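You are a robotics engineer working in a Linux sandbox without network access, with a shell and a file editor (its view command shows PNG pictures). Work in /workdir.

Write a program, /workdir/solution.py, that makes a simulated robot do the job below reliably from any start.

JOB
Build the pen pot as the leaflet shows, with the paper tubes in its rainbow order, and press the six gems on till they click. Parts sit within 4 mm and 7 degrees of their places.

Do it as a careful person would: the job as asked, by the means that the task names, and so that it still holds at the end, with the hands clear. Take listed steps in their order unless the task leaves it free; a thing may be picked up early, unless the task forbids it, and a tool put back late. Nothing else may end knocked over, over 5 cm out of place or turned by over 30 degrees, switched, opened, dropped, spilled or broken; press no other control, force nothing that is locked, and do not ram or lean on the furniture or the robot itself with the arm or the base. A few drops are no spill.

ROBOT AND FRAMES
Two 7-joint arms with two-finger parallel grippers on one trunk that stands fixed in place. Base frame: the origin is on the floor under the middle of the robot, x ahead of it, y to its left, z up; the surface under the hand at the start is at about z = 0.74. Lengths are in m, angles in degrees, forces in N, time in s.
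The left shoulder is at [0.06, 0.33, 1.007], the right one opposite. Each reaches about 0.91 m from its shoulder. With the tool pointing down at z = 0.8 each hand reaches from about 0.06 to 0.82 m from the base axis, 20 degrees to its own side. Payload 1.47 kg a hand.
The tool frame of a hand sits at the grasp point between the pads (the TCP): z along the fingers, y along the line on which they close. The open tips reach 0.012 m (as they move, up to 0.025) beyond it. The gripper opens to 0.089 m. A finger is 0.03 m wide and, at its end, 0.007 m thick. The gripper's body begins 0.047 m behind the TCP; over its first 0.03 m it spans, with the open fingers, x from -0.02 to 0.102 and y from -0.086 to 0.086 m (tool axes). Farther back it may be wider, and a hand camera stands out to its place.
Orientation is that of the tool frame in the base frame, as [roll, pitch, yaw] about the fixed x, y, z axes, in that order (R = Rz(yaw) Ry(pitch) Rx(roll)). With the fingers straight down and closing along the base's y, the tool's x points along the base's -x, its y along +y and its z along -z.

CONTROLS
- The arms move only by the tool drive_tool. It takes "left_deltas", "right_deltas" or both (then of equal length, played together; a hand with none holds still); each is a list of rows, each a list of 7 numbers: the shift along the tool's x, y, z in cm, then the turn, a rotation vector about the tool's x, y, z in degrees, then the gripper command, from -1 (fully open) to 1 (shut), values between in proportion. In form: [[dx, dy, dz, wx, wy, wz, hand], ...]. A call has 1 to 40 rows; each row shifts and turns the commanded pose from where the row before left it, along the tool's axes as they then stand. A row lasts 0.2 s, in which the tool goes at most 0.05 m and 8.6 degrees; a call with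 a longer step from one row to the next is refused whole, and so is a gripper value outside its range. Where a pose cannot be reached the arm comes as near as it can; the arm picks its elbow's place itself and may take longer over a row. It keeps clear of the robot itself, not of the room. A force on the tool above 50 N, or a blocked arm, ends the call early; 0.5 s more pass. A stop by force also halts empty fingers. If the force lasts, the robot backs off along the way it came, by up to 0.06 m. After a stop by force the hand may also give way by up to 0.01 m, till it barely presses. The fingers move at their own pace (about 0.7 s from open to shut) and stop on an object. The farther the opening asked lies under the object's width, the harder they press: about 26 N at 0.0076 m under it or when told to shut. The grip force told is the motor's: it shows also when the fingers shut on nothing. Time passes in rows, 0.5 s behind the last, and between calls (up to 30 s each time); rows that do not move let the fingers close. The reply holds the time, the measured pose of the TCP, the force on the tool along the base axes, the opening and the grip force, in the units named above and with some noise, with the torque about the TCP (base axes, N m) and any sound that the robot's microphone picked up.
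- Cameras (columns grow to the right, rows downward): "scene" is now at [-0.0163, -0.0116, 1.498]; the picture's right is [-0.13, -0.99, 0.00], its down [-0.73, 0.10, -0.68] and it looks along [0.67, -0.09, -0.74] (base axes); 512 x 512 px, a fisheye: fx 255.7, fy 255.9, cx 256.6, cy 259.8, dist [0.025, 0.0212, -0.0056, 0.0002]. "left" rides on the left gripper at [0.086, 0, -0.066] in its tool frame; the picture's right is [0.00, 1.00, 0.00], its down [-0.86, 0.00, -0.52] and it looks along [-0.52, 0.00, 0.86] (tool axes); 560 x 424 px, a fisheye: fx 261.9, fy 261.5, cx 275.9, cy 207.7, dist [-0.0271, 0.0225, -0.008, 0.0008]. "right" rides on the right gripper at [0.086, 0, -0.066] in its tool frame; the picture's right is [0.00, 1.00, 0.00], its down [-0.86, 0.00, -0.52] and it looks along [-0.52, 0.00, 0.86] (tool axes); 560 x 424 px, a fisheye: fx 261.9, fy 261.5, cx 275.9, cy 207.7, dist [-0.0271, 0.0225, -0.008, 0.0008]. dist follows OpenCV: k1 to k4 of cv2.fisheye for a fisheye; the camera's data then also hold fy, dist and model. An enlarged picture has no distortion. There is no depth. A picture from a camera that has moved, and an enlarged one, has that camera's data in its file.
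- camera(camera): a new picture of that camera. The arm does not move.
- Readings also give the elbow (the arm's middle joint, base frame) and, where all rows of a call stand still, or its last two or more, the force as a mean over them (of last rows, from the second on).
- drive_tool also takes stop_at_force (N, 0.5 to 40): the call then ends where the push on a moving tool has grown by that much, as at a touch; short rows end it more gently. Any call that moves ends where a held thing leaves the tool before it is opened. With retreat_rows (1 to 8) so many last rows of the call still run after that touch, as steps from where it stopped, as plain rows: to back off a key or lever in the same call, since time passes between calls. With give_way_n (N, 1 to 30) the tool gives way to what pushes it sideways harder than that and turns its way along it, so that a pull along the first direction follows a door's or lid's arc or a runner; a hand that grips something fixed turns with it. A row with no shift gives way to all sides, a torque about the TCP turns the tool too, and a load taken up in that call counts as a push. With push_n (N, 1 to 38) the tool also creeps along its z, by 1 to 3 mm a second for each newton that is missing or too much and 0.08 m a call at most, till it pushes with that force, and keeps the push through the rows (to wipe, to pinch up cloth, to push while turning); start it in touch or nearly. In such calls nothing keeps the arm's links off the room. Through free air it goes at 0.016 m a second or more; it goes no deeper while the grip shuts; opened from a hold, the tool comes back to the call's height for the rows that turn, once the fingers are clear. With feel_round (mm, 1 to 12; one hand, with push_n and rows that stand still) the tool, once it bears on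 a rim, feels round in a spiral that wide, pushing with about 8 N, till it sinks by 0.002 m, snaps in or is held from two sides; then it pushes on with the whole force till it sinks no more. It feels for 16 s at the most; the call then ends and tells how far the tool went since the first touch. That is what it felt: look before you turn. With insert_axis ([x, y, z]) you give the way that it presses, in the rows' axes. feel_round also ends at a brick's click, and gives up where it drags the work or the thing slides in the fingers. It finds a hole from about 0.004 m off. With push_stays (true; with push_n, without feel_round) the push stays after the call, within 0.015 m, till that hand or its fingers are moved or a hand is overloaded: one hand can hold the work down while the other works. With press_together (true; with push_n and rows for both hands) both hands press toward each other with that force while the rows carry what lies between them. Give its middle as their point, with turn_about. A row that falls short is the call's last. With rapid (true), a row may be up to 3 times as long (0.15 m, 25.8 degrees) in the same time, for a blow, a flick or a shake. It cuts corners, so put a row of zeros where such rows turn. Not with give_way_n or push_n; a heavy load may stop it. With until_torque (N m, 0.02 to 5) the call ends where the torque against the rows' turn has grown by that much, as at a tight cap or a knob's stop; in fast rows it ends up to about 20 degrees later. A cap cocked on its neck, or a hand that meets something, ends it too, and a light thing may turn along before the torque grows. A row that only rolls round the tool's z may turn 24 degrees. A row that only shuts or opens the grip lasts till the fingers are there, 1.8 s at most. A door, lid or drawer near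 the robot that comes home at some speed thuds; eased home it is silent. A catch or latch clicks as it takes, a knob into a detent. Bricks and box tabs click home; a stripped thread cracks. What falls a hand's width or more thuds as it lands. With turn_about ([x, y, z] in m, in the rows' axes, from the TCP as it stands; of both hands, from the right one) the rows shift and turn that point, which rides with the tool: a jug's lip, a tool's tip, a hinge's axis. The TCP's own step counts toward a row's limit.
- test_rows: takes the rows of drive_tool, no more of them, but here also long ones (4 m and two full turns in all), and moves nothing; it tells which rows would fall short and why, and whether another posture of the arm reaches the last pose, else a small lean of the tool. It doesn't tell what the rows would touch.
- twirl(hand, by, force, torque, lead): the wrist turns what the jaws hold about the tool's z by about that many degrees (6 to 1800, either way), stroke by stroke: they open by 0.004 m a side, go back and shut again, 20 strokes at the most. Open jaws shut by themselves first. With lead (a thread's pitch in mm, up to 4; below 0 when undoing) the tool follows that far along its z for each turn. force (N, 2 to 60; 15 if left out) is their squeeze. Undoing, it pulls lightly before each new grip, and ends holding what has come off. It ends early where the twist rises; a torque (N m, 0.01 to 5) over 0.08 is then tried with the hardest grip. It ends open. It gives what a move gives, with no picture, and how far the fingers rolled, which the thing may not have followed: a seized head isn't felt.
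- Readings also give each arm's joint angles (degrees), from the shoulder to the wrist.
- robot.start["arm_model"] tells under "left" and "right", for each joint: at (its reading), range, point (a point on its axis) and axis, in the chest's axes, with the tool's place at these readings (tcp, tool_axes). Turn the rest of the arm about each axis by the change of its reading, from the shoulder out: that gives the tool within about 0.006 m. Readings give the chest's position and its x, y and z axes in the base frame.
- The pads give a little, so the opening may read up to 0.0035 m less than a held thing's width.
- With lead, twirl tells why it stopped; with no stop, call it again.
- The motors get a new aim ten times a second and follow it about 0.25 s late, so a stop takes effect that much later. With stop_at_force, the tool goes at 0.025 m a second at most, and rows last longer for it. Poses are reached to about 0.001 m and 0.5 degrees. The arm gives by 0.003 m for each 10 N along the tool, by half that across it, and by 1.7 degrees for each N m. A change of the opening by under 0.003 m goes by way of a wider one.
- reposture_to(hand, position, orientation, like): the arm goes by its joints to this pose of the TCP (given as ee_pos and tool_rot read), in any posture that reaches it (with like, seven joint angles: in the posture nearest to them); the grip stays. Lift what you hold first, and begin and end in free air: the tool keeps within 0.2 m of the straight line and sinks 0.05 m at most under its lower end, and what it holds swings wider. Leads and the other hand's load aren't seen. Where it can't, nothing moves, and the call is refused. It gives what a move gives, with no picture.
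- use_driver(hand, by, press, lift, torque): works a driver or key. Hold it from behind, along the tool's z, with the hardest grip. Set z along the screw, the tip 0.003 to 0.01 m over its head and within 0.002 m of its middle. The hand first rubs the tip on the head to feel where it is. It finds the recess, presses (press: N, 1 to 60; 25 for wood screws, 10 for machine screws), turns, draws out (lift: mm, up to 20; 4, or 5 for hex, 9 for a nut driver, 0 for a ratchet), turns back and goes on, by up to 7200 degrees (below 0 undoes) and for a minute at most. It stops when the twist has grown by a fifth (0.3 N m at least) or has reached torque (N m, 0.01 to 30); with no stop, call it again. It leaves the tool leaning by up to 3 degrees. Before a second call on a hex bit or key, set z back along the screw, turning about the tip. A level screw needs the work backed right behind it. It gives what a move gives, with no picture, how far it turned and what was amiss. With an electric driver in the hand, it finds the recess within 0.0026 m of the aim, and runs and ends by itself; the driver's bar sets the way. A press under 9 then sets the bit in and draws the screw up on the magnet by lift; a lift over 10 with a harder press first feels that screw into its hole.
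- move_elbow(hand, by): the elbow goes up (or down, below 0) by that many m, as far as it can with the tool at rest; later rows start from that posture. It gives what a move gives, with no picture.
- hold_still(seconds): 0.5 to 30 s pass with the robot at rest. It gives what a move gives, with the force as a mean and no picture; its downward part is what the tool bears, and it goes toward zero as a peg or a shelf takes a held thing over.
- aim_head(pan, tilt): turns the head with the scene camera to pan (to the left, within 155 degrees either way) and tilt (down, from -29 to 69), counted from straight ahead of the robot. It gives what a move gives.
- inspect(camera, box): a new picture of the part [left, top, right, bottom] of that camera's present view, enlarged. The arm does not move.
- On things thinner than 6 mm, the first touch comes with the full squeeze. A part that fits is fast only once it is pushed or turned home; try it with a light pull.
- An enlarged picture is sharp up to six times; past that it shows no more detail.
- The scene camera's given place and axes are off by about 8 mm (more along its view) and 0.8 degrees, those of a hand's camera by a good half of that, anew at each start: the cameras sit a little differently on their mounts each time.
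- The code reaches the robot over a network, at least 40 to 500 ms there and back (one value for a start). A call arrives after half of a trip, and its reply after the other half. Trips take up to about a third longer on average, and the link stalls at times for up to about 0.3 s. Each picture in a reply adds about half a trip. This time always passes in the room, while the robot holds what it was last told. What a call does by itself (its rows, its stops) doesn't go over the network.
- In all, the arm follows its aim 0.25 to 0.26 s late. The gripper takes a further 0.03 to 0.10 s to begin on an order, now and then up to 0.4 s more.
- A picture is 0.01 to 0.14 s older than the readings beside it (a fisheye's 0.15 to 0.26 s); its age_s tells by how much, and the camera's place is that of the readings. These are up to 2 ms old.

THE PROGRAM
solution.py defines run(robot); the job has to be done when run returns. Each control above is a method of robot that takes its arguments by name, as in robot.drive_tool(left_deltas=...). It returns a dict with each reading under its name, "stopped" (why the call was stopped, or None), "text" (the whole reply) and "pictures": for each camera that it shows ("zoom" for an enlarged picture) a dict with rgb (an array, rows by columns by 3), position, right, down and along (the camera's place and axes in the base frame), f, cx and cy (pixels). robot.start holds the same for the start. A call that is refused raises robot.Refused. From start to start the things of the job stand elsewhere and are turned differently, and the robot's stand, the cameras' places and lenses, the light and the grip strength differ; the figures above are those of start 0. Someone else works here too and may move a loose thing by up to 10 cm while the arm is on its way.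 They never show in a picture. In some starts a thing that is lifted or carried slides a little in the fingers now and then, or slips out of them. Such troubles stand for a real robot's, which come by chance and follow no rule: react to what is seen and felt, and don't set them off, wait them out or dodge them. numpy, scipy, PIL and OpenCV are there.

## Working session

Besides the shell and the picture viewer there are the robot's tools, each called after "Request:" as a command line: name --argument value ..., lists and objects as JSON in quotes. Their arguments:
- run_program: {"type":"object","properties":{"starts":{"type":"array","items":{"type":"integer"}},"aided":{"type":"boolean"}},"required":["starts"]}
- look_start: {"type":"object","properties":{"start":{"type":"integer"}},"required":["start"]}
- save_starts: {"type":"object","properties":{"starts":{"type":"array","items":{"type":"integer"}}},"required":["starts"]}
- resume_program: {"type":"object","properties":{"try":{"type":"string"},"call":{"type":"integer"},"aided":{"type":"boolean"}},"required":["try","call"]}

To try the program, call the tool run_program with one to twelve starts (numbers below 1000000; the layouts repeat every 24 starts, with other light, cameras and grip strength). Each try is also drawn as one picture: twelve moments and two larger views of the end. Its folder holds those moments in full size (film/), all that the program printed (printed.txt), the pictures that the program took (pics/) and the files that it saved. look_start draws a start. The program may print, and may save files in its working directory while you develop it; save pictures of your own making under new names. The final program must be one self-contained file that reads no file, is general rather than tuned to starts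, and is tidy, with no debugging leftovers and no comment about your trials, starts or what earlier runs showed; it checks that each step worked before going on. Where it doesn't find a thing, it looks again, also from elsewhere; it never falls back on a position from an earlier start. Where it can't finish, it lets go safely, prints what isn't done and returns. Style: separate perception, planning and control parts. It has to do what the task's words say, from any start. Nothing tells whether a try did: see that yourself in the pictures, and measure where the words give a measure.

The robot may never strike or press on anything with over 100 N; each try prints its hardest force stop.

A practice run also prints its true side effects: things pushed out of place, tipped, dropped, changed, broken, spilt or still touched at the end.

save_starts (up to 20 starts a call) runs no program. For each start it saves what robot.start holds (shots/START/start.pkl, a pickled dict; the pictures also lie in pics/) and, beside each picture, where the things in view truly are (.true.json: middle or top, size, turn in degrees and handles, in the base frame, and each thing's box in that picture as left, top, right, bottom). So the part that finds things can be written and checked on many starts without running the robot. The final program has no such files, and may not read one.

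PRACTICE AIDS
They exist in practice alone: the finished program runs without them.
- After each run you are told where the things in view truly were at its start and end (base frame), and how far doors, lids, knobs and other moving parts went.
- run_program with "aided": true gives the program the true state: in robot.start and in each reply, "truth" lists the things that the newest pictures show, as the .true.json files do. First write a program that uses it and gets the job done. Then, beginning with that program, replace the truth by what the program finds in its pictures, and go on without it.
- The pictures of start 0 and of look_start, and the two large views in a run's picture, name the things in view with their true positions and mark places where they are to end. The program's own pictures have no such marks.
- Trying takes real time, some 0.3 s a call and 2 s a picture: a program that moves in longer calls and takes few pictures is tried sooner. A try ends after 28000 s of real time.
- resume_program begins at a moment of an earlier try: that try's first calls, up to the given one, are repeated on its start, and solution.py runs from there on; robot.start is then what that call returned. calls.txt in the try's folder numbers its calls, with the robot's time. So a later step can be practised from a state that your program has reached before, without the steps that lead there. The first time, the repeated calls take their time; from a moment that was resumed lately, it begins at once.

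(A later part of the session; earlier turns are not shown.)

```bash
cd /workdir; cat src/b_perception.py | sed -n 461,700p
```

```text
def edge_support(view, part):
    """The share of the part's outline along which the picture has an edge."""
    points, normals = outline(view, part)
    if len(points) < 20:
        return 0.0
    tolerance = 0.7 + 0.0003 * view.scale(part.middle)
    ways, strength = nearest_edges(view, part.kind, view.project(part.pose(points)), normals, 2 * tolerance)
    return float(np.mean(ramp(strength, 0.3, 0.3) * (np.abs(ways) < tolerance)))


def shift_onto_edges(view, part, steps):
    """The part after that one of the shifts which lays its outline on the most edges."""
    points, normals = outline(view, part)
    if len(points) < 20:
        return part
    pixels = view.project(part.pose(points) + steps[:, None])
    scores = np.sqrt(np.minimum(edge_strength(view, part.kind, pixels, normals), 2)).mean(axis=1)
    return part.at(part.pose.shifted(steps[scores.argmax()]))


def stud_glints(view, collar):
    return glints(view, 0.005, collar.top) if collar.kind is COLLAR else np.zeros((0, 2))


def stud_votes(view, collar, dots):
    """How many of the collar's studs lie on the dots, less the two that must show at least if its top is in view."""
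    if collar.kind is not COLLAR or unit(view.camera.p - collar.top) @ collar.pose.axis < 0.15:
        return 0.0
    misses = apart(view.project(collar.pose(STUD_GLINTS))[:, None], dots).min(axis=1, initial=1000)
    return np.exp(-(misses / (0.003 * view.scale(collar.top))) ** 2).sum() - 2


def turned_to_studs(views, collar):
    """The collar turned about its axis until its studs lie on those in the pictures."""
    dots = [stud_glints(view, collar) for view in views]
    trials = [collar.at(collar.pose @ Pose(R=turn(UP, angle))) for angle in sorted(range(-30, 30), key=abs)]
    return max(trials, key=lambda trial: sum(stud_votes(view, trial, its) for view, its in zip(views, dots)))


def match_outline(view, part, dots, span):
    """Pair the part's outline with the edges within about span of it, and its studs with the dots near them.

    Returns a function that gives the misfits of a pose, and how far each of them is to be trusted.
    """
    points, normals = outline(view, part)
    if len(points) < 20:
        return lambda pose: np.zeros(1), np.zeros(1)
    pixels, scale = view.project(part.pose(points)), view.scale(part.middle)
    ways, strength = nearest_edges(view, part.kind, pixels, normals, 1 + span * scale)
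    edges = pixels + ways[:, None] * normals
    studs, pairs = np.nonzero(apart(view.project(part.pose(STUD_GLINTS))[:, None], dots) < 0.003 * scale)

    def misfit(pose):
        return np.r_[dot(view.project(pose(points)) - edges, normals)[:, 0],
                     (view.project(pose(STUD_GLINTS[studs])) - dots[pairs]).ravel()] / (0.5 + 0.2 * span * scale)

    return misfit, np.r_[0.2 * ramp(strength, 0.3, 0.4), np.ones(2 * len(studs))]


def fit_outline(views, part, play, axes=np.eye(3), pivot=None, prior=None):
    """Fit the part's pose to the pictures. It may leave the prior by about play: three shifts, three turns."""
    prior = prior or part.pose
    pivot = prior((0, 0, part.kind.height / 2)) if pivot is None else pivot
    play = np.maximum(play, 1e-6)
    spin = part.pose.R @ prior.R.T
    x = np.r_[(part.pose.p - pivot - spin @ (prior.p - pivot)) @ axes, turn_between(np.eye(3), spin) @ axes] / play
    dots = [stud_glints(view, part) for view in views]
    for span in (0.0012, 0.0009, 0.0006, 0.0004, 0.0004):
        misfits, trust = zip(*(match_outline(view, part, its_dots, span) for view, its_dots in zip(views, dots)))
        x = robust_fit(lambda x: np.concatenate([misfit(prior.nudged(x * play, axes, pivot)) for misfit in misfits]),
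                       x, np.concatenate(trust), 2)
        part = part.at(prior.nudged(x * play, axes, pivot))
    return replace(part, score=np.mean([edge_support(view, part) for view in views]))


def measure_at(view, guess, play, span=0.004):
    """The part that lies within about span of the guess, seen from above."""
    count = round(span / 0.0004)
    part = shift_onto_edges(view, guess, np.mgrid[-count:count + 1, -count:count + 1, :1].reshape(3, -1).T * 0.0004)
    return fit_outline([view], turned_to_studs([view], part), play)


def shows_colour(view, part):
    """Whether the part's top has its colour in the picture."""
    kind = part.kind
    face = ring((kind.radius + kind.bore) / 2, kind.height, 24)
    return sample(view.share(part.colour), view.project(part.pose(face))).mean() > 0.25


def patch_expected(view, part):
    """The pixels at which the part would show its colour. A gem is a pink stone on a metal cup."""
    if part.kind is not GEM:
        return view.mask(part.hull)
    pink = view.mask(part.pose(GEM_STONE))
    if part.pose.inverse()(view.camera.p)[2] < GEM_CUP[-1, 2]:
        pink &= 1 - view.mask(part.pose(GEM_CUP))
    return pink


def patch_seen(view, part, margin=0.004):
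    """The pixels near the part that have its colour."""
    coloured = view.redness > 0.36 if part.kind is GEM else view.share(part.colour) > 0.5
    return coloured & view.mask(part.surroundings(margin))


def overlap(view, part, patch):
    expected = patch_expected(view, part)
    return np.count_nonzero(expected & patch) / max(np.count_nonzero(expected | patch), 1)


def centroid(patch):
    moments = cv2.moments(patch, True)
    return np.array([moments["m10"], moments["m01"]]) / moments["m00"] if moments["m00"] else None


def onto_patches(views, patches, part):
    """The part shifted until the colour that it would show is centred on the patches, and rated by the overlap.

    One view cannot tell how high it lies; then it keeps its level.
    """
    targets = [centroid(patch) for patch in patches]
    for _ in range(2):
        weights, pull = np.diag([1e-6, 1e-6, 1e-3]), np.zeros(3)
        for view, target in zip(views, targets):
            expected, ray = centroid(patch_expected(view, part)), unit(part.middle - view.camera.p)
            if expected is not None and target is not None:
                across = np.eye(3) - np.outer(ray, ray)
                weights = weights + across
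                pull += across @ view.camera.R[:, :2] @ (target - expected) / view.scale(part.middle)
        part = part.at(part.pose.shifted(np.linalg.solve(weights, pull)))
    return replace(part, score=np.mean([overlap(view, part, patch) for view, patch in zip(views, patches)]))


def main_patch(view, like):
    """The larger patches of the part's colour, as far round it as it would reach if it had fallen over."""
    patch = patch_seen(view, like, 0.8 * (like.kind.radius + like.kind.height)).astype(np.uint8)
    _, labels, stats, _ = cv2.connectedComponentsWithStats(patch)
    areas = stats[1:, cv2.CC_STAT_AREA]
    return patch & np.isin(labels, 1 + np.flatnonzero(areas > areas.max(initial=0) / 4))


def measure_fallen(views, like):
    """The part that lies near this one in any attitude, from views from several sides; None if there is none."""
    kind, parts, patches = like.kind, [like], [main_patch(view, like) for view in views]
    for margin, spread in ((0.015, 0), (0.006, 0.1), (0.003, 0.04)):
        axes = [(part, unit(part.pose(way) - part.pose.p)) for part in parts for way in (UP, *ring(spread, 1, 8))]
        trials = [part_about(kind, like.colour, part.middle, axis)
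                  for part, axis in (axes if spread else product(parts, ALL_WAYS))]
        parts = sorted((onto_patches(views, patches, trial) for trial in trials), key=lambda part: -part.score)[:4]
        patches = [patch_seen(view, parts[0], margin) for view in views]
    if kind in (LINER, COLLAR):  # only the edges tell the chamfered end, and only the studs the top
        parts = parts[:2] + [onto_patches(views, patches, part.end_for_end()) for part in parts[:2]]
    fits = [fit_outline(views, turned_to_studs(views, part), [0.003] * 3 + [5] * 3) for part in parts]
    part = max(fits, key=lambda fit: fit.score + sum(stud_votes(v, fit, stud_glints(v, fit)) for v in views) / 20)
    if part.score < 0.5 or parts[0].score < 0.35:
        return None
    return part.end_for_end() if kind is TUBE and part.pose.tilt > 90 else part


def on_floor(camera, part, level):
    """The part moved along the line of sight until it rests on this level."""
    ray = part.middle - camera.p
    return part.at(part.pose.shifted(ray * (level - part.lowest) / ray[2]))


def measure_standing(view, guess, level):
    """The guess made exact and set on the level; but a collar may lie on top of something."""
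    rise, lean, spin = (0.006, 5, 10) if guess.kind is COLLAR else (0, 2, 0)
    if guess.kind is GEM:
        guess = onto_patches([view], [patch_seen(view, guess)], guess)
    part = measure_at(view, guess, [0.01, 0.01, rise, lean, lean, spin], 0.0012 if guess.kind is GEM else 0.004)
    if part.lowest > level + 0.006:
        return part
    part = on_floor(view.camera, part, level)
    if part.kind is not TUBE and part.pose.tilt < 2.5:
        part, lean = part.at(Pose(part.pose.p, tipped_to(part.pose.axis).T @ part.pose.R)), 0
        part = part.at(part.pose.shifted((level - part.lowest) * UP))
    return fit_outline([view], part, [0.01, 0.01, 0.001 * (lean > 2), lean, lean, spin])


def right_way_up(view, part):
    """Whether a liner shows its mouth, a dark hollow within a brighter rim, and a collar its studs."""
    if part.kind is LINER:
        hollow, rim = (sample(view.hsv[2], view.project(part.pose(ring(r, LINER.height)))) for r in (0.014, 0.0198))
        return np.percentile(hollow, 30) < 0.52 * np.median(rim)
    return stud_votes(view, part, stud_glints(view, part)) >= 0


def borne_out(view, part):
    """Whether the picture leaves no doubt that the part stands just so."""
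    if part.kind is GEM and overlap(view, part, patch_seen(view, part)) < 0.8:
        return False
    return part.score > (0.55 if part.kind is COLLAR else 0.6) and right_way_up(view, part)


def sight(view, like, ground):
    """The part of this kind and colour that stands about where it was thought to be, or None.

    ground gives the height on which things rest at points; near a step in it, both levels are tried.
    """
    find, parts = find_standing if like.kind in (TUBE, LINER) else find_parts, []
    for level in np.unique(ground(like.middle + ring(0.02))):
        near = [guess for guess in find(view, like.kind, like.colour, level)
                if guess.score > 0.1 and apart(guess.middle, like.middle) < 0.025]
        if near:
            guess = min(near, key=lambda guess: apart(guess.middle, like.middle) / 0.1 - guess.score)
            part = measure_standing(view, guess, level)
            if level in ground(part.pose.p + ring(0.004)) and borne_out(view, part):
                parts.append(part)
    return max(parts, key=lambda part: part.score, default=None)


def measure_held(view, part, pivot):
    """A part between the fingers. It is taken to sit as before, unless the picture speaks clearly against that.

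    It may have slid up or down, or turned about the pivot between the pads. A shift along the line of sight
    would hardly show, so none is looked for.
    """
    axes = view.tool.R
    level = np.column_stack([np.cross(axes[:, 1], -UP), axes[:, 1], -UP])
    spin = 2 if part.kind is COLLAR else 0.3
    firm = fit_outline([view], part, [0.0007, 0.0005, 0.0003, spin, max(spin, 0.7), spin], axes, pivot)
    doubt = 0.14 if part.kind is GEM else 0.06  # a gem's circles lie so close that a wrong fit finds edges too
    if firm.score > 1 - 1.5 * doubt:
        return firm
    sinking = np.arange(-0.012, 0.006, 0.0005)[:, None] * UP
    trials = [shift_onto_edges(view, part.at(part.pose.nudged(np.r_[0, 0, 0, 0, angle, 0], axes, pivot)), sinking)
              for angle in np.linspace(-1, 1, 13) * (30 if part.kind is GEM else 12)]
    sunk = fit_outline([view], trials[6], [0.0005, 0.0005, 0.005, spin, 2, spin], level, pivot, part.pose)
    trials.sort(key=lambda trial: -edge_support(view, trial))
    turned = max((fit_outline([view], trial, [0.0005, 0.0005, 0.005, spin, 10, spin], level, pivot, part.pose)
                  for trial in trials[:3]), key=lambda trial: trial.score)
    return max((firm, 0), (sunk, doubt / 2), (turned, doubt), key=lambda way: way[0].score - way[1])[0]
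```

```bash
cd /workdir; sed -n 1,300p src/c_planning.py
```

```text
# ======================================================================================================
# Planning
# ======================================================================================================

# ----------------------------------------- What is known so far ---------------------------------------

class Bench:
    """The work: where the base and the leaflet stand, what is built and what still lies about."""

    def __init__(self, base, leaflet):
        self.base, self.leaflet = base, leaflet
        self.built = {}  # by step
        self.loose, self.pegs = [], []
        self.blanks = []  # guesses that a close look did not bear out
        self.hemmed_in = []  # parts that no hand could get at
        self.tried = []  # moves that were begun since a part was last built in

    @property
    def mat(self):
        return self.base.p[2]

    @property
    def steps_left(self):
        return [step for step in range(len(STEPS)) if step not in self.built]

    @property
    def steps_due(self):
        """The steps that may be done now. The tubes may go on in any order, and so may the gems."""
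        return [step for step in self.steps_left if STEPS[step][0] is STEPS[self.steps_left[0]][0]]

    @property
    def ceiling(self):
        """Hands and loads travel above this height."""
        return 0.02 + max([self.mat + RING_HEIGHT] + [part.top[2] for part in self.built.values()])

    @property
    def pot(self):
        """Points round what is built, with a margin."""
        parts = [part.surroundings(0.005) for part in self.built.values()]
        return np.vstack([self.base(BASE_DISC), self.base(BASE_SHELL), *parts])

    def floor(self, points, margin=0.0):
        """The height of the table, the mat or the base under each point."""
        local = self.base.inverse()(points)[..., :2]
        on_mat = np.all((local > MAT_BOUNDS[0] - margin) & (local < MAT_BOUNDS[1] + margin), axis=-1)
        return self.mat - MAT_THICKNESS * ~on_mat + BASE_HEIGHT * (apart(points, self.base.p) < BASE_RADIUS + margin)

    @property
    def roof(self):
        """The height at which the next part comes to rest if it falls on the pot."""
        tops = [part.top[2] for part in self.built.values() if part.kind is not STEPS[self.steps_left[0]][0]]
        return max(tops, default=self.mat + BASE_HEIGHT)

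    def ground(self, points):
        """The height at which that part comes to rest at each point."""
        return np.where(apart(points, self.base.p) < COLLAR.radius, self.roof, self.floor(points))

    def off_wall(self, points):
        return points[..., 1] - self.base.p[1] - WALL

    def bears(self, part):
        """Whether the part can lie so without reaching into the floor."""
        return (part.hull[:, 2] - self.floor(part.hull, -0.004)).min() > -0.004

    def crowds_pot(self, part):
        return apart(part.hull, self.base.p).min() < BASE_RADIUS + 0.015

    def seated(self, step):
        """The part of this step where it belongs."""
        kind, colour = STEPS[step]
        if kind is TUBE:
            seat = self.base @ Pose(PEG_CIRCLE * toward(FIRST_PEG + 30 * step) + BASE_HEIGHT * UP)
        elif kind is LINER:
            seat = self.base @ Pose(BASE_HEIGHT * UP)
        elif kind is COLLAR:
            seat = self.base @ Pose(COLLAR_SEAT * UP, turn(UP, FIRST_PEG))
        else:
            seat = Pose(self.built[COLLAR_STEP].pose(STUDS[step - COLLAR_STEP - 1]))
        return Part(kind, colour, seat)

    def before_gems(self):
        """The bench as it will be with the pot built up to the collar and the tubes' store empty."""
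        bench = Bench(self.base, self.leaflet)
        bench.built = {step: self.seated(step) for step in range(COLLAR_STEP + 1)}
        bench.loose = self.known(GEM, "pink")
        bench.pegs = self.pegs + [Part(STORE_PEG, "", part.pose) for part in self.loose if part.kind is TUBE]
        return bench

    def obstacles(self, without=None):
        """Points on the mat's rim and on everything that stands on the mat or the table."""
        parts = [part for part in (*self.built.values(), *self.loose, *self.pegs) if part is not without]
        trim = [part.pose(COLLAR_TRIM) for part in parts if part.kind is COLLAR]
        return np.vstack([self.base(BASE_SHELL), self.base(MAT_RIM), *trim] + [p.pose(p.kind.shell) for p in parts])

    def free_spots(self, part, radius):
        """Places on the mat before the base with more than this much room round them, the roomiest first."""
        spots = self.base([(x, y, 0) for x in (-0.12, -0.08) for y in np.arange(-0.3, 0.31, 0.05)])
        room = apart(spots[:, None], self.obstacles(part)).min(axis=1)
        worth = np.minimum(room, 0.07) - 0.05 * apart(spots, self.base.p) - 0.02 * apart(spots, part.middle)
        return spots[best_of(np.where(room > radius + 0.005, worth + 1, 0), spots, 0, 0.08, 4)]

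    def known(self, kind, colour):
        return [part for part in self.loose if (part.kind, part.colour) == (kind, colour)]

    def revise(self, old, new=None):
        self.loose = [part for part in self.loose if part is not old] + [new] * (new is not None)

    def notice(self, view, screens=()):
        """Bring the list of loose parts up to date with a picture. Screens are things that block the view."""
        view = view.without([self.pot, self.leaflet.corners, *screens])
        loose = []
        for (kind, colour), count in Counter(STEPS[step] for step in self.steps_left).items():
            unseen = [part for part in self.known(kind, colour) if not view.has_in_sight(part, self.loose)]
            settled = unseen + [part for part in self.blanks if (part.kind, part.colour) == (kind, colour)]
            found = find_parts(view, kind, colour, self.mat)
            found = [on_floor(view.camera, part, self.floor(part.middle)) for part in found]
            found = [part for part in found if self.within_bounds(part) and not explained(view, part, settled, 0.01)]
            loose += sorted(unseen + found, key=lambda part: -part.score)[:count]
        self.loose = loose

    def notice_on_pot(self, view, like):
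        """Add a missing part of this kind and colour, if the picture shows one on the pot or against it."""
        kind, colour = like.kind, like.colour
        if len(self.known(kind, colour)) < sum(STEPS[step] == (kind, colour) for step in self.steps_left):
            found = find_parts(self.singling_out(view, like), kind, colour, self.roof)
            reach = COLLAR.radius if kind is GEM else BASE_RADIUS + kind.height / 2 + kind.radius
            self.loose += [part for part in found if part.score > 0.1 and apart(part.middle, self.base.p) < reach][:1]

    def singling_out(self, view, part):
        """The view without the pixels of other parts, which may hide this one or be taken for it."""
        loose = [other for other in self.loose if other.colour != part.colour or other.score > 0.7]
        others = [other for other in (*self.built.values(), *loose) if other is not part]
        screens = [other.hull for other in others if other.kind is COLLAR and other.lowest > part.middle[2]]
        screens += [self.base(BASE_DISC)] * (part.kind is COLLAR)
        return view.without(screens, [other for other in others if other.kind is not COLLAR])

    def within_bounds(self, part):
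        x, y, _ = self.base.inverse()(part.middle)
        return -0.25 < x < 0.3 and abs(y) < 0.6 and self.leaflet.clearance(part.middle) > -0.01


# ------------------------------------------- Hands and arms -------------------------------------------

SHOULDERS = {"left": np.array([0.06, 0.33, 1.007]), "right": np.array([0.06, -0.33, 1.007])}
UPPER_ARM, FOREARM, WRIST_OFFSET, HAND_LENGTH = 0.298, 0.351, 0.076, 0.247
LONGEST_STRETCH = 0.635
FINGER = 0.015  # half its width
ARM_ROOM = 0.16  # kept between the wrist and the wall; the elbow needs it too
WIDE_OPEN = 0.089


def attitude(bearing, lean):
    """Fingers down, with the camera's side toward the bearing and the tips leaning that way."""
    return turn(UP, bearing) @ turn(LEFT, -lean) * (1, -1, -1)


def twist_of(side, tool):
    """How far the hand's bearing is from the direction in which the arm reaches out."""
    return wrap(heading(tool.R[:, 1]) + 90 - heading(tool.p - SHOULDERS[side]))


def tip_reach(opening):
    """How far the fingertips stand out beyond the TCP."""
    return float(np.interp(opening, [0.025, 0.043, 0.06, 0.075, WIDE_OPEN], [0.0252, 0.0238, 0.0212, 0.0175, 0.0125]))


@lru_cache
def hand_boxes(opening):
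    """The hand as boxes in the tool frame, each by its limits in x, y and z: fingertips first, wrist last."""
    tip, gap = tip_reach(opening), opening / 2
    finger = [(0.007, -0.013, 0), (0.016, -0.040, -0.013), (0.030, -0.055, -0.040)]
    boxes = [[(-FINGER, FINGER), sorted((side * gap, side * (gap + thick))), (tip + back, tip + front)]
             for thick, back, front in finger for side in (-1, 1)]
    knuckles = max(gap + 0.046, 0.057)
    return np.array(boxes + [
        [(-0.027, 0.027), (-knuckles, knuckles), (-0.080, tip - 0.052)],
        [(-0.060, 0.043), (-0.056, 0.056), (-0.140, -0.073)],
        [(0.060, 0.111), (-0.019, 0.019), (-0.100, -0.049)],
        [(-0.048, 0.048), (-0.053, 0.053), (-0.290, -0.140)]])


@lru_cache
def hand_corners(opening):
    return np.array([list(product(*box)) for box in hand_boxes(opening)])


def wrist_of(side, tool):
    joint = tool.p - HAND_LENGTH * tool.axis
    outward = joint - SHOULDERS[side]
    return joint - WRIST_OFFSET * unit(outward - (outward @ tool.axis) * tool.axis)


def stretch_of(side, tool):
    return np.linalg.norm(wrist_of(side, tool) - SHOULDERS[side])


def excess(value, limit, scale):
    return (max(value - limit, 0) / scale) ** 2


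def bend_of(side, tool):
    """The angle between forearm and hand. Where it passes through zero, the wrist turns over."""
    reach = wrist_of(side, tool) - SHOULDERS[side]
    stretch = np.linalg.norm(reach)
    at_wrist = math.acos(min((FOREARM ** 2 + stretch ** 2 - UPPER_ARM ** 2) / (2 * FOREARM * stretch), 1))
    return angle_between(reach, tool.axis) - math.degrees(at_wrist) - 13


def strain(side, tool):
    """How awkward this pose is for the arm; it climbs steeply toward the limits and is infinite beyond them."""
    wrist = wrist_of(side, tool)
    reach = wrist - SHOULDERS[side]
    stretch, twist = np.linalg.norm(reach), abs(twist_of(side, tool))
    if not 0.24 < stretch < LONGEST_STRETCH + 0.008 or twist > 132 or wrist[0] < 0.2:
        return math.inf
    bend, across = bend_of(side, tool), -heading(reach) * np.sign(SHOULDERS[side][1])
    if bend < 5:
        return math.inf
    return (excess(stretch, 0.58, 0.04) + excess(stretch, LONGEST_STRETCH - 0.005, 0.002) + excess(-stretch, -0.34, 0.06)
            + excess(-bend, -30, 7) + excess(across, 46, 4) + (twist / 100) ** 2 + excess(twist, 120, 3)
            + excess(180 - tool.tilt, 50, 12))


def gap_between(boxes, points):
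    squares = sum(np.maximum(np.maximum(low[:, None] - values, values - high[:, None]), 0) ** 2
                  for values, (low, high) in zip(points.T, boxes.transpose(1, 2, 0)))
    return math.sqrt(squares.min(initial=1))


def clearance(bench, side, tool, opening, points):
    """The gap between the hand and the nearest of the points, the leaflet and the floor."""
    corners = tool(hand_corners(opening))
    over_floor = corners[..., 2] - bench.floor(corners, 0.002)
    if over_floor.min() < 0.001:
        return 0.0
    near, wrist = points[:, 2] > corners[..., 2].min() - 0.0015, wrist_of(side, tool)
    return min(gap_between(hand_boxes(opening), tool.inverse()(points[near])), over_floor[6:].min(),
               bench.leaflet.clearance(corners).min() - 0.005, wrist[2] - bench.mat - 0.07,
               np.linalg.norm(points[near] - wrist, axis=1).min(initial=1) - 0.07,
               bench.off_wall(corners).min() - 0.01, bench.off_wall(wrist) - ARM_ROOM + 0.01)


def lowest_of(tool, opening):
    return tool(hand_corners(opening))[..., 2].min()


def cruising(bench, tool, opening, load=None):
    """The pose raised, where need be, until the hand and its load are above everything on the table."""
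    lowest = lowest_of(tool, opening)
    if load:
        lowest = min(lowest, load.at(tool @ load.pose).lowest)
    return tool.shifted(max(bench.ceiling - lowest, 0) * UP)


def way_up(bench, tool, opening, load=None):
    """Poses that lead from this one to cruising height; from under the collar's rim they first lead outward."""
    way, lowest = [tool], lowest_of(tool, opening) - bench.mat
    while (COLLAR_STEP in bench.built and lowest < COLLAR_SEAT and len(way) < 8
           and gap_between(hand_boxes(opening), way[-1].inverse()(bench.base(UNDER_COLLAR))) < 0.007):
        low = lowest_of(way[-1], opening) < bench.mat + 0.03
        way.append(way[-1].shifted(0.016 * UP if low else 0.012 * toward(heading(tool.p - bench.base.p))))
    return way[1:] + [cruising(bench, way[-1], opening, load)]


def taken_by_top(part):
    return part.stands or part.kind is COLLAR


def hovering(tool, opening, part):
    """The pose drawn back, upward or along the part, until the fingertips are a little short of it."""
    way = part.pose.axis if taken_by_top(part) else UP
    return tool.shifted(((part.hull @ way).max() + 0.022 - (tool(hand_corners(opening)[:2]) @ way).min()) * way)


def drawn_in(bench, side, tool, opening):
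    """The pose brought off the wall, and back toward the shoulder until it is within reach and clear of the leaflet."""
    room = min(bench.off_wall(wrist_of(side, tool)) - ARM_ROOM, bench.off_wall(tool(hand_corners(opening))).min() - 0.02)
    tool = tool.shifted(max(-room, 0) * LEFT)
    back = 0.005 * toward(heading(SHOULDERS[side] - tool.p))
    for _ in range(60):
        if (stretch_of(side, tool) < LONGEST_STRETCH
                and bench.leaflet.clearance(tool(hand_corners(opening))).min() > 0.008):
            break
        tool = tool.shifted(back)
    return tool


def eased(side, tool):
    """The pose with the hand brought toward the vertical until the wrist is in no danger of turning over."""
    while bend_of(side, tool) < 20 and tool.tilt < 175:
        tool = Pose(tool.p, turn(unit(np.cross(UP, tool.axis)), 3) @ tool.R)
    return tool


def bypass(bench, start, end):
    """The corners of a way that leads round the pot and not across it: what falls in is hard to get out."""
    share = np.clip((bench.base.p - start)[:2] @ (end - start)[:2] / (apart(start, end) ** 2 + 1e-9), 0, 1)
    nearest = start + share * (end - start)
    miss = 0.09 - apart(nearest, bench.base.p)
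```

```bash
cd /workdir; sed -n 301,570p src/c_planning.py
```

```text
    return [start, *[nearest + miss * toward(heading(nearest - bench.base.p))] * bool(0 < share < 1 and miss > 0), end]


def crossing(bench, side, start, end, opening, load):
    """Poses that lead from one pose to another over everything, without winding up the wrist."""
    bearings = [twist_of(side, pose) + heading(pose.p - SHOULDERS[side]) for pose in (start, end)]
    first, last = (turn(UP, -bearing) @ pose.R for bearing, pose in zip(bearings, (start, end)))
    leaning = turn_between(first, last)
    angle = math.hypot(bearings[1] - bearings[0], np.linalg.norm(leaning))
    corners = np.array(bypass(bench, start.p, end.p) if load and load.kind in (TUBE, GEM) else (start.p, end.p))
    marks = np.r_[0, np.cumsum(np.linalg.norm(np.diff(corners, axis=0), axis=1) + 1e-9)]
    count = math.ceil(max(marks[-1] / 0.04, angle / 7.5))
    poses = [Pose([np.interp(s * marks[-1], marks, values) for values in corners.T],
                  turn(UP, np.interp(s, (0, 1), bearings)) @ first @ turn(leaning, s)) for s in np.arange(1, count) / count]
    return [drawn_in(bench, side, cruising(bench, eased(side, pose), opening, load), opening) for pose in poses] + [end]


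def viewpoint(bench, side, mount, target, twist=0, lean=25, drop=0.0):
    """A pose of the open hand from which its camera sees the target; as far below the ceiling as is safe."""
    points = bench.obstacles()
    for slant, depth in product(range(lean, -16, -5), np.linspace(drop, 0, 1 + round(drop / 0.02))):
        R = attitude(heading(target - SHOULDERS[side]) + twist, slant)
        tool = cruising(bench, Pose(target, R), WIDE_OPEN).shifted(-depth * UP)
        camera = tool @ mount
        aimed_at = camera.p + camera.axis * (target[2] - camera.p[2]) / camera.axis[2]
        tool = drawn_in(bench, side, tool.shifted(target - aimed_at), WIDE_OPEN)
        if bend_of(side, tool) > 22 and (not depth or clearance(bench, side, tool, WIDE_OPEN, points) > 0.025):
            break
    return tool


def vantage_points(bench, side, mount, part):
    """Up to three poses, well apart, from which the hand's camera has a clear view of the part."""
    points, chosen = bench.obstacles(part) - part.middle, []
    for twist, lean in ((-70, 0), (70, 0), (0, 25), (0, -10), (-100, 25), (100, 25), (-70, 45), (70, 45)):
        tool = viewpoint(bench, side, mount, part.middle, twist, lean, 0.08)
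        ray = unit((tool @ mount).p - part.middle)
        in_the_way = np.linalg.norm(points - np.maximum(dot(points, ray), 0.04) * ray, axis=1).min() < 0.015
        if not in_the_way and strain(side, tool) < 20 and all(angle_between(ray, other) > 20 for _, other in chosen):
            chosen.append((tool, ray))
    return sorted([tool for tool, _ in chosen[:3]], key=lambda tool: twist_of(side, tool))


def nearer_side(point):
    return "left" if point[1] > 0 else "right"


# ----------------------------------------------- Grips ------------------------------------------------

@dataclass(frozen=True)
class Hold:
    """How a kind of part is held."""
    level: float  # the height on the standing part from which the pads bear downward
    depth: float  # how far the fingers reach below that level
    width: float  # the opening when it is held
    wide: float  # the opening to take it
    loose: float  # the opening to let go of it
    aside: float = 0.0  # from the TCP to the part's axis, along the line on which the fingers close


HOLDS = {
    TUBE: Hold(TUBE.height, 0.012, 0.014, 0.034, 0.022),
    LINER: Hold(LINER.height, 0.013, 0.0425, 0.064, 0.056),
    COLLAR: Hold(COLLAR.height, 0.0135, 0.0335, 0.046, 0.046, 0.0264),  # by its wall, one finger in the bore
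    GEM: Hold(0.009, 0.007, 0.014, 0.028, 0.020),
}
SLIDE = 0.0165  # tubes and the liner slide the last bit by themselves: the fingers do not fit into the ring
AWKWARD = 14  # a move that costs more is better made in two
RESTING_TILTS = {  # the stages by which a fallen part is righted, the last first; a gem falls the rest of each
    TUBE: ((0, 180), (90,)), LINER: ((0,), (90,)), COLLAR: ((0,),), GEM: ((0, 15, 30), (75, 90, 100), (130,)),
}


@dataclass
class Move:
    side: str
    pick: Pose
    opening: float
    goals: list
    cost: float

    def resembles(self, side, pick):
        return side == self.side and apart(pick.p, self.pick.p) < 0.03 and np.trace(pick.R.T @ self.pick.R) > 2.8


def pad_point(lean, depth, centred, opening):
    """The point between the pads that lies this far above their lowest corner, well inside their edges."""
    sin, cos = abs(math.sin(math.radians(lean))), math.cos(math.radians(lean))
    slope = max(sin / cos, 1e-6)
    if centred:
        along = (min(2 * FINGER * cos, depth / slope) - depth * slope) / 2
    else:
        along = np.clip(0.3 * depth / slope, 0.003, FINGER * cos)
    x = along * cos + depth * sin - FINGER
    return np.array([x if lean >= 0 else -x, 0, tip_reach(opening) - depth * cos + along * sin])


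def squared_up(part):
    """The part in a frame that suits the planner: quite upright, or with a level y axis where it lies."""
    if part.kind is COLLAR:
        return part
    if not part.stands:
        return part.at(Pose(part.pose.p, turn(UP, heading(part.pose.axis)) @ turn(LEFT, part.pose.tilt)))
    held = np.array([0, 0, HOLDS[part.kind].level])
    R = tipped_to(part.pose.axis) if part.pose.tilt > 4 else np.eye(3)
    return part.at(Pose(part.pose(held) - R @ held, R))


def standing_picks(part):
    """Poses in which a hand may take the part by its top, each with a measure of how little it is liked."""
    kind, hold = part.kind, HOLDS[part.kind]
    frame, held = tipped_to(part.pose.axis), part.pose((0, 0, hold.level))
    for bearing, lean, aside in product(range(-180, 180, 15), range(-24, 49, 6), {hold.aside, -hold.aside}):
        depth = min(hold.depth, 0.007 + abs(lean) / 3000) if kind is COLLAR else hold.depth
        R = frame @ attitude(bearing, lean)
        pad = pad_point(lean, depth, kind is COLLAR, hold.width) + aside * LEFT
        yield Pose(held - R @ pad, R), ((lean - 8) / 20) ** 2
        if kind is not COLLAR and lean in (0, 12, 24):  # with the pads' edges only, where it stands close to something
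            for x in (-0.011, 0.011):
                yield Pose(held - R @ (x, 0, tip_reach(hold.width) - depth), R), 6 + (lean / 20) ** 2


def fallen_picks(part):
    """The same for a part that lies. It is best taken squarely across its axis, with much of it between the pads."""
    kind, hold = part.kind, HOLDS[part.kind]
    tip, spine = tip_reach(hold.width), part.pose(np.linspace((0, 0, 0), (0, 0, hold.level), 60))
    shell, palm = part.pose(kind.shell), hand_boxes(hold.width)[6:]
    if kind is GEM:
        places, enough = product([0.0045], np.linspace(-0.012, 0.012, 5), (0.003, 0.005, 0.008)), 0.008
    else:
        places, enough = product(np.linspace(0.007, 0.088, 5), (-0.011, 0, 0.011), (0.004, 0.01)), 0.01
    square = [attitude(heading(part.pose.axis) + bearing, lean)
              for bearing, lean in product(range(0, 360, 20), range(-30, 56, 5))]
    for (level, x, inset), R in product(places, [R for R in square if abs(R[:, 1] @ part.pose.axis) < 0.5]):
        pick = Pose(part.pose((0, 0, level)) - R @ (x, 0, tip - inset), R)
        across, _, along = pick.inverse()(spine).T
        covered = hold.level * np.mean(ramp(np.minimum(FINGER - np.abs(across), tip - along), 0.002, 0.003))
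        if covered > enough / 3 and gap_between(palm, pick.inverse()(shell)) > 0.003:
            yield pick, excess(-covered, -enough, enough / 4) + R[2, 0] ** 2 + (R[:, 1] @ part.pose.axis / 0.14) ** 2


def following(pick, before, after):
    """The pick pose for a part that proves to stand a little differently."""
    held = (0, 0, HOLDS[after.kind].level)
    hinge = np.cross(before.pose.axis, after.pose.axis)
    swing = turn(unit(hinge), angle_between(before.pose.axis, after.pose.axis))
    return Pose(after.pose(held) + swing @ (pick.p - before.pose(held)), swing @ pick.R)


def pinched(kind, grip):
    """The point on the axis of a held part, in the part's frame, that lies between the pads."""
    return np.clip((0.02 * UP - grip.p) @ grip.axis, 0, kind.height) * UP


def gripped(tool, part):
    """The part's pose in the tool's frame once the fingers have drawn it into their middle and squared it."""
    grip = tool.inverse() @ squared_up(part).pose
    point, axis = pinched(part.kind, grip), unit(grip.axis * (1, 0, 1))
    side = unit(np.cross(axis, grip.R[:, 0])) if part.kind is COLLAR else math.copysign(1, grip.R[1, 1]) * LEFT
    R = np.column_stack([np.cross(side, axis), side, axis])
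    held = grip(point)
    held[1] = math.copysign(HOLDS[part.kind].aside, held[1])
    return Pose(held - R @ point, R)


def release_poses(bench, step):
    """Where the part of this step is let go, at all turns at which it looks the same."""
    part = bench.seated(step)
    pose = part.pose.shifted(SLIDE * (part.kind in (TUBE, LINER)) * UP)
    return [pose @ Pose(R=turn(UP, angle)) for angle in range(0, 360, 60 if part.kind is COLLAR else 15)]


def resting_poses(bench, part):
    """Sets of poses on free spots of the mat, the best first: upright, or lying so that the next grip can right it."""
    kind, judge = part.kind, Judge(bench, part.kind, part)

    def handy(pose):
        R = attitude(heading(pose.axis) + 180, 45)
        pick = Pose(part.at(pose).middle + 0.003 * UP - R @ pad_point(45, 0.005, True, HOLDS[kind].width), R)
        return min(judge.cost(side, pick, HOLDS[kind].wide, pick.inverse() @ pose) for side in SHOULDERS) < 5

    for tilts in ((0,),) if part.stands else RESTING_TILTS[kind]:
        poses = []
        spots = bench.free_spots(part, kind.height / 2 if tilts[0] else kind.radius + 0.01)
        for spot, tilt, angle in product(spots, tilts, range(0, 360, 15)):
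            R = turn(UP, angle) @ turn(LEFT, tilt)
            pose = Pose(spot + rest_height(kind, R[:, 2]) * UP - R[:, 2] * kind.height / 2, R)
            if not tilts[0] or handy(pose):
                poses.append(pose)
        yield poses


class Judge:
    """Rates poses of a hand that takes a part or puts it down."""

    def __init__(self, bench, kind, without):
        self.bench, self.kind, self.points, self.costs = bench, kind, bench.obstacles(without), {}

    def cost(self, side, tool, opening, grip):
        key = side, opening, *np.round(tool.p, 4), *np.round(tool.R[:, :2].ravel(), 3)
        if key not in self.costs:
            cost = strain(side, tool)
            if cost < math.inf:
                cost = max(cost, strain(side, cruising(self.bench, tool, opening, Part(self.kind, "", grip))))
            if cost < math.inf:
                gap = clearance(self.bench, side, tool, opening, self.points)
                for pose in way_up(self.bench, tool, opening)[:-1] if gap > 0.001 else ():
                    gap = min(gap, clearance(self.bench, side, pose, opening, self.points))
                cost += excess(-gap, -0.012, 0.004) + excess(-gap, -0.003, 0.0005) if gap > 0.001 else math.inf
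            self.costs[key] = cost
        return self.costs[key]

    def best_goal(self, side, tool, grip, goals, limit=math.inf):
        """The cost and the goal, or None, to which a hand that is at tool can best bring its load.

        Where the fingertips would meet the mat before the load does, the load has to fall the rest.
        """
        opening, ungrip, best = HOLDS[self.kind].loose, grip.inverse(), None
        for goal in goals:
            place = goal @ ungrip
            drop = max(self.bench.mat + 0.0015 - place(hand_corners(opening)[0])[:, 2].min(), 0)
            cost = (drop / 0.002) ** 2 + (1 - place.R[:, 1] @ tool.R[:, 1]) / 2
            if cost < limit and place.axis[2] < 0.1:
                cost += self.cost(side, place.shifted(drop * UP), opening, grip)
                if cost < limit:
                    limit, best = cost, goal
        return limit, best


class Planner:
    """Finds moves for one part, from the present poses of the hands. Grips that were tried in vain come last."""

    def __init__(self, bench, part, hands):
        self.bench, self.part, self.judge, self.picks = bench, part, Judge(bench, part.kind, part), []
        part, hold = squared_up(part), HOLDS[part.kind]
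        picks = standing_picks(part) if taken_by_top(part) else fallen_picks(part)
        for (pick, dislike), (side, tool) in product(picks, hands.items()):
            grip = pick.inverse() @ part.pose
            if self.judge.cost(side, pick, hold.width, grip) == math.inf:
                continue
            cost, opening = min((self.judge.cost(side, pick, opening, grip) + tight, opening)
                                for opening, tight in ((hold.wide, 0), (hold.loose, 5)))
            if cost < math.inf:
                way = apart(pick.p, tool.p) / 0.5 + np.linalg.norm(turn_between(tool.R, pick.R)) / 100
                tried = sum(move.resembles(side, pick) for move in bench.tried)
                self.picks.append(Move(side, pick, opening, [], cost + dislike + way + 3 * tried))
        self.picks.sort(key=lambda move: move.cost)

    def move_to(self, goals, limit=AWKWARD):
        """The easiest way to take the part to one of the goals with one grip; None if all cost more than the limit."""
        best = None
        for move in self.picks:
            if move.cost > limit - 0.3:
                break
            cost, goal = self.judge.best_goal(move.side, move.pick, gripped(move.pick, self.part), goals, limit - move.cost)
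            if goal:
                best = replace(move, goals=goals, cost=move.cost + cost)
                limit = best.cost
        return best

    def next_move(self, goals):
        """A move to one of the goals or, where one grip won't do, to a pose on the way there; None without room."""
        move = self.part.stands and self.move_to(goals)
        if move or not self.picks:
            return move or None
        stages = list(resting_poses(self.bench, self.part))
        ways = (self.move_to(poses, self.picks[0].cost + more) for more in (10, 40) for poses in stages)
        return next(filter(None, ways), None)
```

```bash
cd /workdir; cat src/d_control.py
```

```text
# ======================================================================================================
# Control
# ======================================================================================================

CAMERA_MOUNT = Pose((0.0863, 0, -0.0664), np.array([[0, 1, 0], [-0.8563, 0, -0.5165], [-0.5165, 0, 0.8563]]).T)
PARKING = {"left": Pose((0.22, 0.39, 1.1), attitude(-15, 20)), "right": Pose((0.22, -0.39, 1.1), attitude(15, 20))}
PARKED_JOINTS = [-25, -75, -7, 147, 7, 93, -42]  # the arms' joints count as mirror images
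TABLE_HEIGHT = 0.74


class Rig:
    """The robot's controls, with the newest readings."""

    def __init__(self, robot):
        self.robot, self.readings, self.snaps = robot, dict(robot.start), 0

    def call(self, control, **arguments):
        try:
            reply = getattr(self.robot, control)(**arguments)
        except self.robot.Refused as refusal:
            raise Trouble(f"{control} was refused: {refusal}") from refusal
        self.readings.update(reply)
        self.snaps += any(line.startswith("heard") and "snap" in line for line in reply["text"].splitlines())
        return reply

    def enlarge(self, name, lens, camera, points):
        """An enlarged picture that takes in the points, as far as the camera sees them."""
        size = np.array(lens["rgb"].shape[1::-1])
        pixels = fisheye_pixels(lens, camera, points).clip(0, size)
        half = np.clip(np.ptp(pixels, axis=0).max() / 2, size[0] / 12, size[1] / 2)
        middle = np.clip((pixels.min(axis=0) + pixels.max(axis=0)) / 2, half, size - half)
        box = [int(edge) for edge in (*(middle - half), *(middle + half))]
        return self.call("inspect", camera=name, box=box)["pictures"]["zoom"]


def camera_of(picture):
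    return Pose(picture["position"], np.column_stack([picture["right"], picture["down"], picture["along"]]))


class Head:
    def __init__(self, rig):
        self.rig = rig

    def look(self, pan=0, tilt=52):
        """The table before the robot in one sharp picture of standard brightness."""
        self.rig.call("aim_head", pan=pan, tilt=tilt)
        plain = self.rig.call("camera", camera="scene")["pictures"]["scene"]
        strips = Pose(R=turn(UP, pan))([[(x, y + side, TABLE_HEIGHT) for x in (0.28, 0.95) for side in (-0.22, 0.22)]
                                        for y in (-0.4, 0, 0.4)])
        pictures = [self.rig.enlarge("scene", plain, camera_of(plain), strip) for strip in strips]
        tiles = [View(p["rgb"].astype(np.float32), camera_of(p), p["f"], (p["cx"], p["cy"])) for p in pictures]
        view = stitch(tiles, np.vstack([*strips, *(strips + 0.06 * UP)]), 1000)
        return view.tinted(150 / np.median(view.rgb[..., 1][view.rgb[..., 1] > 0]))


class Arm:
    """An arm with its hand and camera. The load is the part that it holds, posed in the tool's frame."""

    def __init__(self, rig, side):
        self.rig, self.side = rig, side
        self.lens, self.mount, self.gains = rig.robot.start["pictures"][side], CAMERA_MOUNT, 1.0
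        self.aim, self.asked, self.load, self.parked = self.pose, WIDE_OPEN, None, False

    @property
    def pose(self):
        R = Rotation.from_euler("xyz", self.rig.readings[self.side + "_tool_rot"], degrees=True).as_matrix()
        return Pose(self.rig.readings[self.side + "_ee_pos"], R)

    @property
    def opening(self):
        return round(self.rig.readings[self.side + "_opening"], 3)

    @property
    def held(self):
        return self.load.at(self.pose @ self.load.pose)

    @property
    def fingers(self):
        """The pieces of the hand that show in its own camera."""
        return list(self.pose(hand_corners(self.opening)[:7]))

    def look(self, points):
        picture = self.rig.enlarge(self.side, self.lens, self.pose @ self.mount, points)
        rgb = picture["rgb"].astype(np.float32)
        return View(rgb, self.pose @ self.mount, picture["f"], (picture["cx"], picture["cy"]), self.pose).tinted(self.gains)

    def rows_to(self, target, pace):
        spin = turn_between(self.aim.R, target.R)
        count = math.ceil(max(np.linalg.norm(target.p - self.aim.p) / pace, np.linalg.norm(spin) / 8.4, 1))
        shifts = [(target.p - self.aim.p) / count @ self.aim.R @ turn(spin, i / count) for i in range(count)]
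        self.aim = target
        return [[*map(float, 100 * shift), *map(float, spin / count), 1 - 2 * self.asked / WIDE_OPEN] for shift in shifts]

    @property
    def astray(self):
        return (np.linalg.norm(self.pose.p - self.aim.p) > 0.006
                or np.linalg.norm(turn_between(self.aim.R, self.pose.R)) > 3)

    def drive(self, poses, pace, **options):
        """Send the rows that lead through the poses. Returns why they were stopped, or None."""
        rows = [row for pose in poses for row in self.rows_to(pose, pace)]
        self.parked = False
        for first in range(0, len(rows), 40):
            stopped = self.rig.call("drive_tool", **{self.side + "_deltas": rows[first:first + 40]}, **options)["stopped"]
            if stopped:
                self.aim = self.pose
                return stopped
        return None

    def follow(self, poses, pace=0.045, rest=2, **options):
        """Drive through the poses, at most pace a row, and rest. Returns whether a touch stopped the hand."""
        poses, guarded = [*poses] + [poses[-1]] * rest, "stop_at_force" in options
        stopped = self.drive(poses, pace, **options)
        if self.load and self.asked == 0 and self.opening < HOLDS[self.load.kind].width / 2:
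            stopped = "the held thing left the tool"
        if stopped and "left the tool" in stopped:
            lost, self.load = self.load, None
            if lost:
                raise Trouble(f"the {lost} slipped out of the fingers")
            stopped = self.drive(poses, pace, **options)
        if guarded and stopped:
            return True
        if self.astray:
            stopped = self.drive([self.aim] * 4, pace)
        if self.astray and np.linalg.norm(self.pose.p - self.aim.p) < 0.015:
            self.aim = self.pose
            stopped = self.drive(poses[-1:] * 3, pace)
        if stopped or self.astray:
            self.aim = self.pose
            raise Trouble(f"the {self.side} arm did not get through: {stopped or 'it fell short'}")
        # The arm's own aim cannot be read: the one kept here leans toward where the arm is found to be.
        self.aim = Pose((self.aim.p + self.pose.p) / 2, self.aim.R @ turn(turn_between(self.aim.R, self.pose.R), 0.5))
        return False

    @property
    def elbow_out(self):
        """Whether the elbow has swung out to the side of the line from the shoulder to the wrist."""
        shoulder, elbow = SHOULDERS[self.side], np.array(self.rig.readings[self.side + "_elbow"])
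        sideways = toward(heading(wrist_of(self.side, self.pose) - shoulder) + math.copysign(90, shoulder[1]))
        return not self.parked and (elbow - shoulder) @ sideways > 0.05

    def raise_elbow(self):
        if self.elbow_out:
            with suppress(Trouble):
                self.rig.call("move_elbow", hand=self.side, by=0.15)

    def travel(self, bench, target, opening=None):
        """Go up, across and down; the fingers take the new opening on the way."""
        widest = max(self.opening, opening or 0)
        rising, sinking = (way_up(bench, pose, widest, self.load) for pose in (self.aim, target))
        way = crossing(bench, self.side, rising[-1], sinking[-1], widest, self.load)
        if sinking[-1].p[2] > target.p[2] + 0.002:
            way += sinking[::-1] + [target]
        if rising[-1].p[2] > self.aim.p[2] + 0.002:
            if self.elbow_out or opening not in (None, self.asked):
                self.follow(rising + rising[-1:], rest=0)
            else:
                way = rising + rising[-1:] + way
        self.raise_elbow()
        self.asked = opening or self.asked
        self.follow(way)

    def reach(self, target, pace, **options):
        """Move straight there, and again while the readings put the hand off. Returns whether a touch stopped it."""
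        for _ in range(3):
            if self.follow([target], pace, **options):
                return True
            if np.linalg.norm(self.pose.p - target.p) < 0.0012:
                break
        return False

    def bring(self, goal, pace=0.03, **options):
        """Move straight until the load has this pose."""
        return self.follow([goal @ self.load.pose.inverse()], pace, **options)

    def ease_to(self, goal):
        """The same with care, where nothing should be in the way."""
        if self.bring(goal, 0.005, stop_at_force=6):
            raise Trouble(f"something is in the way of the {self.load}")

    def line_up(self, goal, pace=0.03, within=0.0005):
        """Bring the load there, and again while the readings put its foot off to the side."""
        for _ in range(4):
            self.bring(goal, pace)
            if apart(self.held.pose.p, goal.p) < within:
                break

    def grip(self, opening):
        self.asked = opening
        self.drive([self.aim] * 2, 1)

    def rise(self, by):
        self.follow([self.aim.shifted(by * UP)])

    def park(self, bench=None):
        """Take the hand out of the way of the other and of the head's view."""
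        if self.parked:
            return
        if bench:
            self.follow(way_up(bench, self.aim, self.opening, self.load), rest=0)
            with suppress(Trouble):
                self.follow([drawn_in(bench, self.side, self.aim.shifted(0.06 * UP), self.opening)], rest=0)
        self.raise_elbow()
        target = PARKING[self.side]
        self.rig.call("reposture_to", hand=self.side, position=target.p.tolist(), like=PARKED_JOINTS,
                      orientation=Rotation.from_matrix(target.R).as_euler("xyz", degrees=True).tolist())
        self.aim, self.parked = self.pose, True
```

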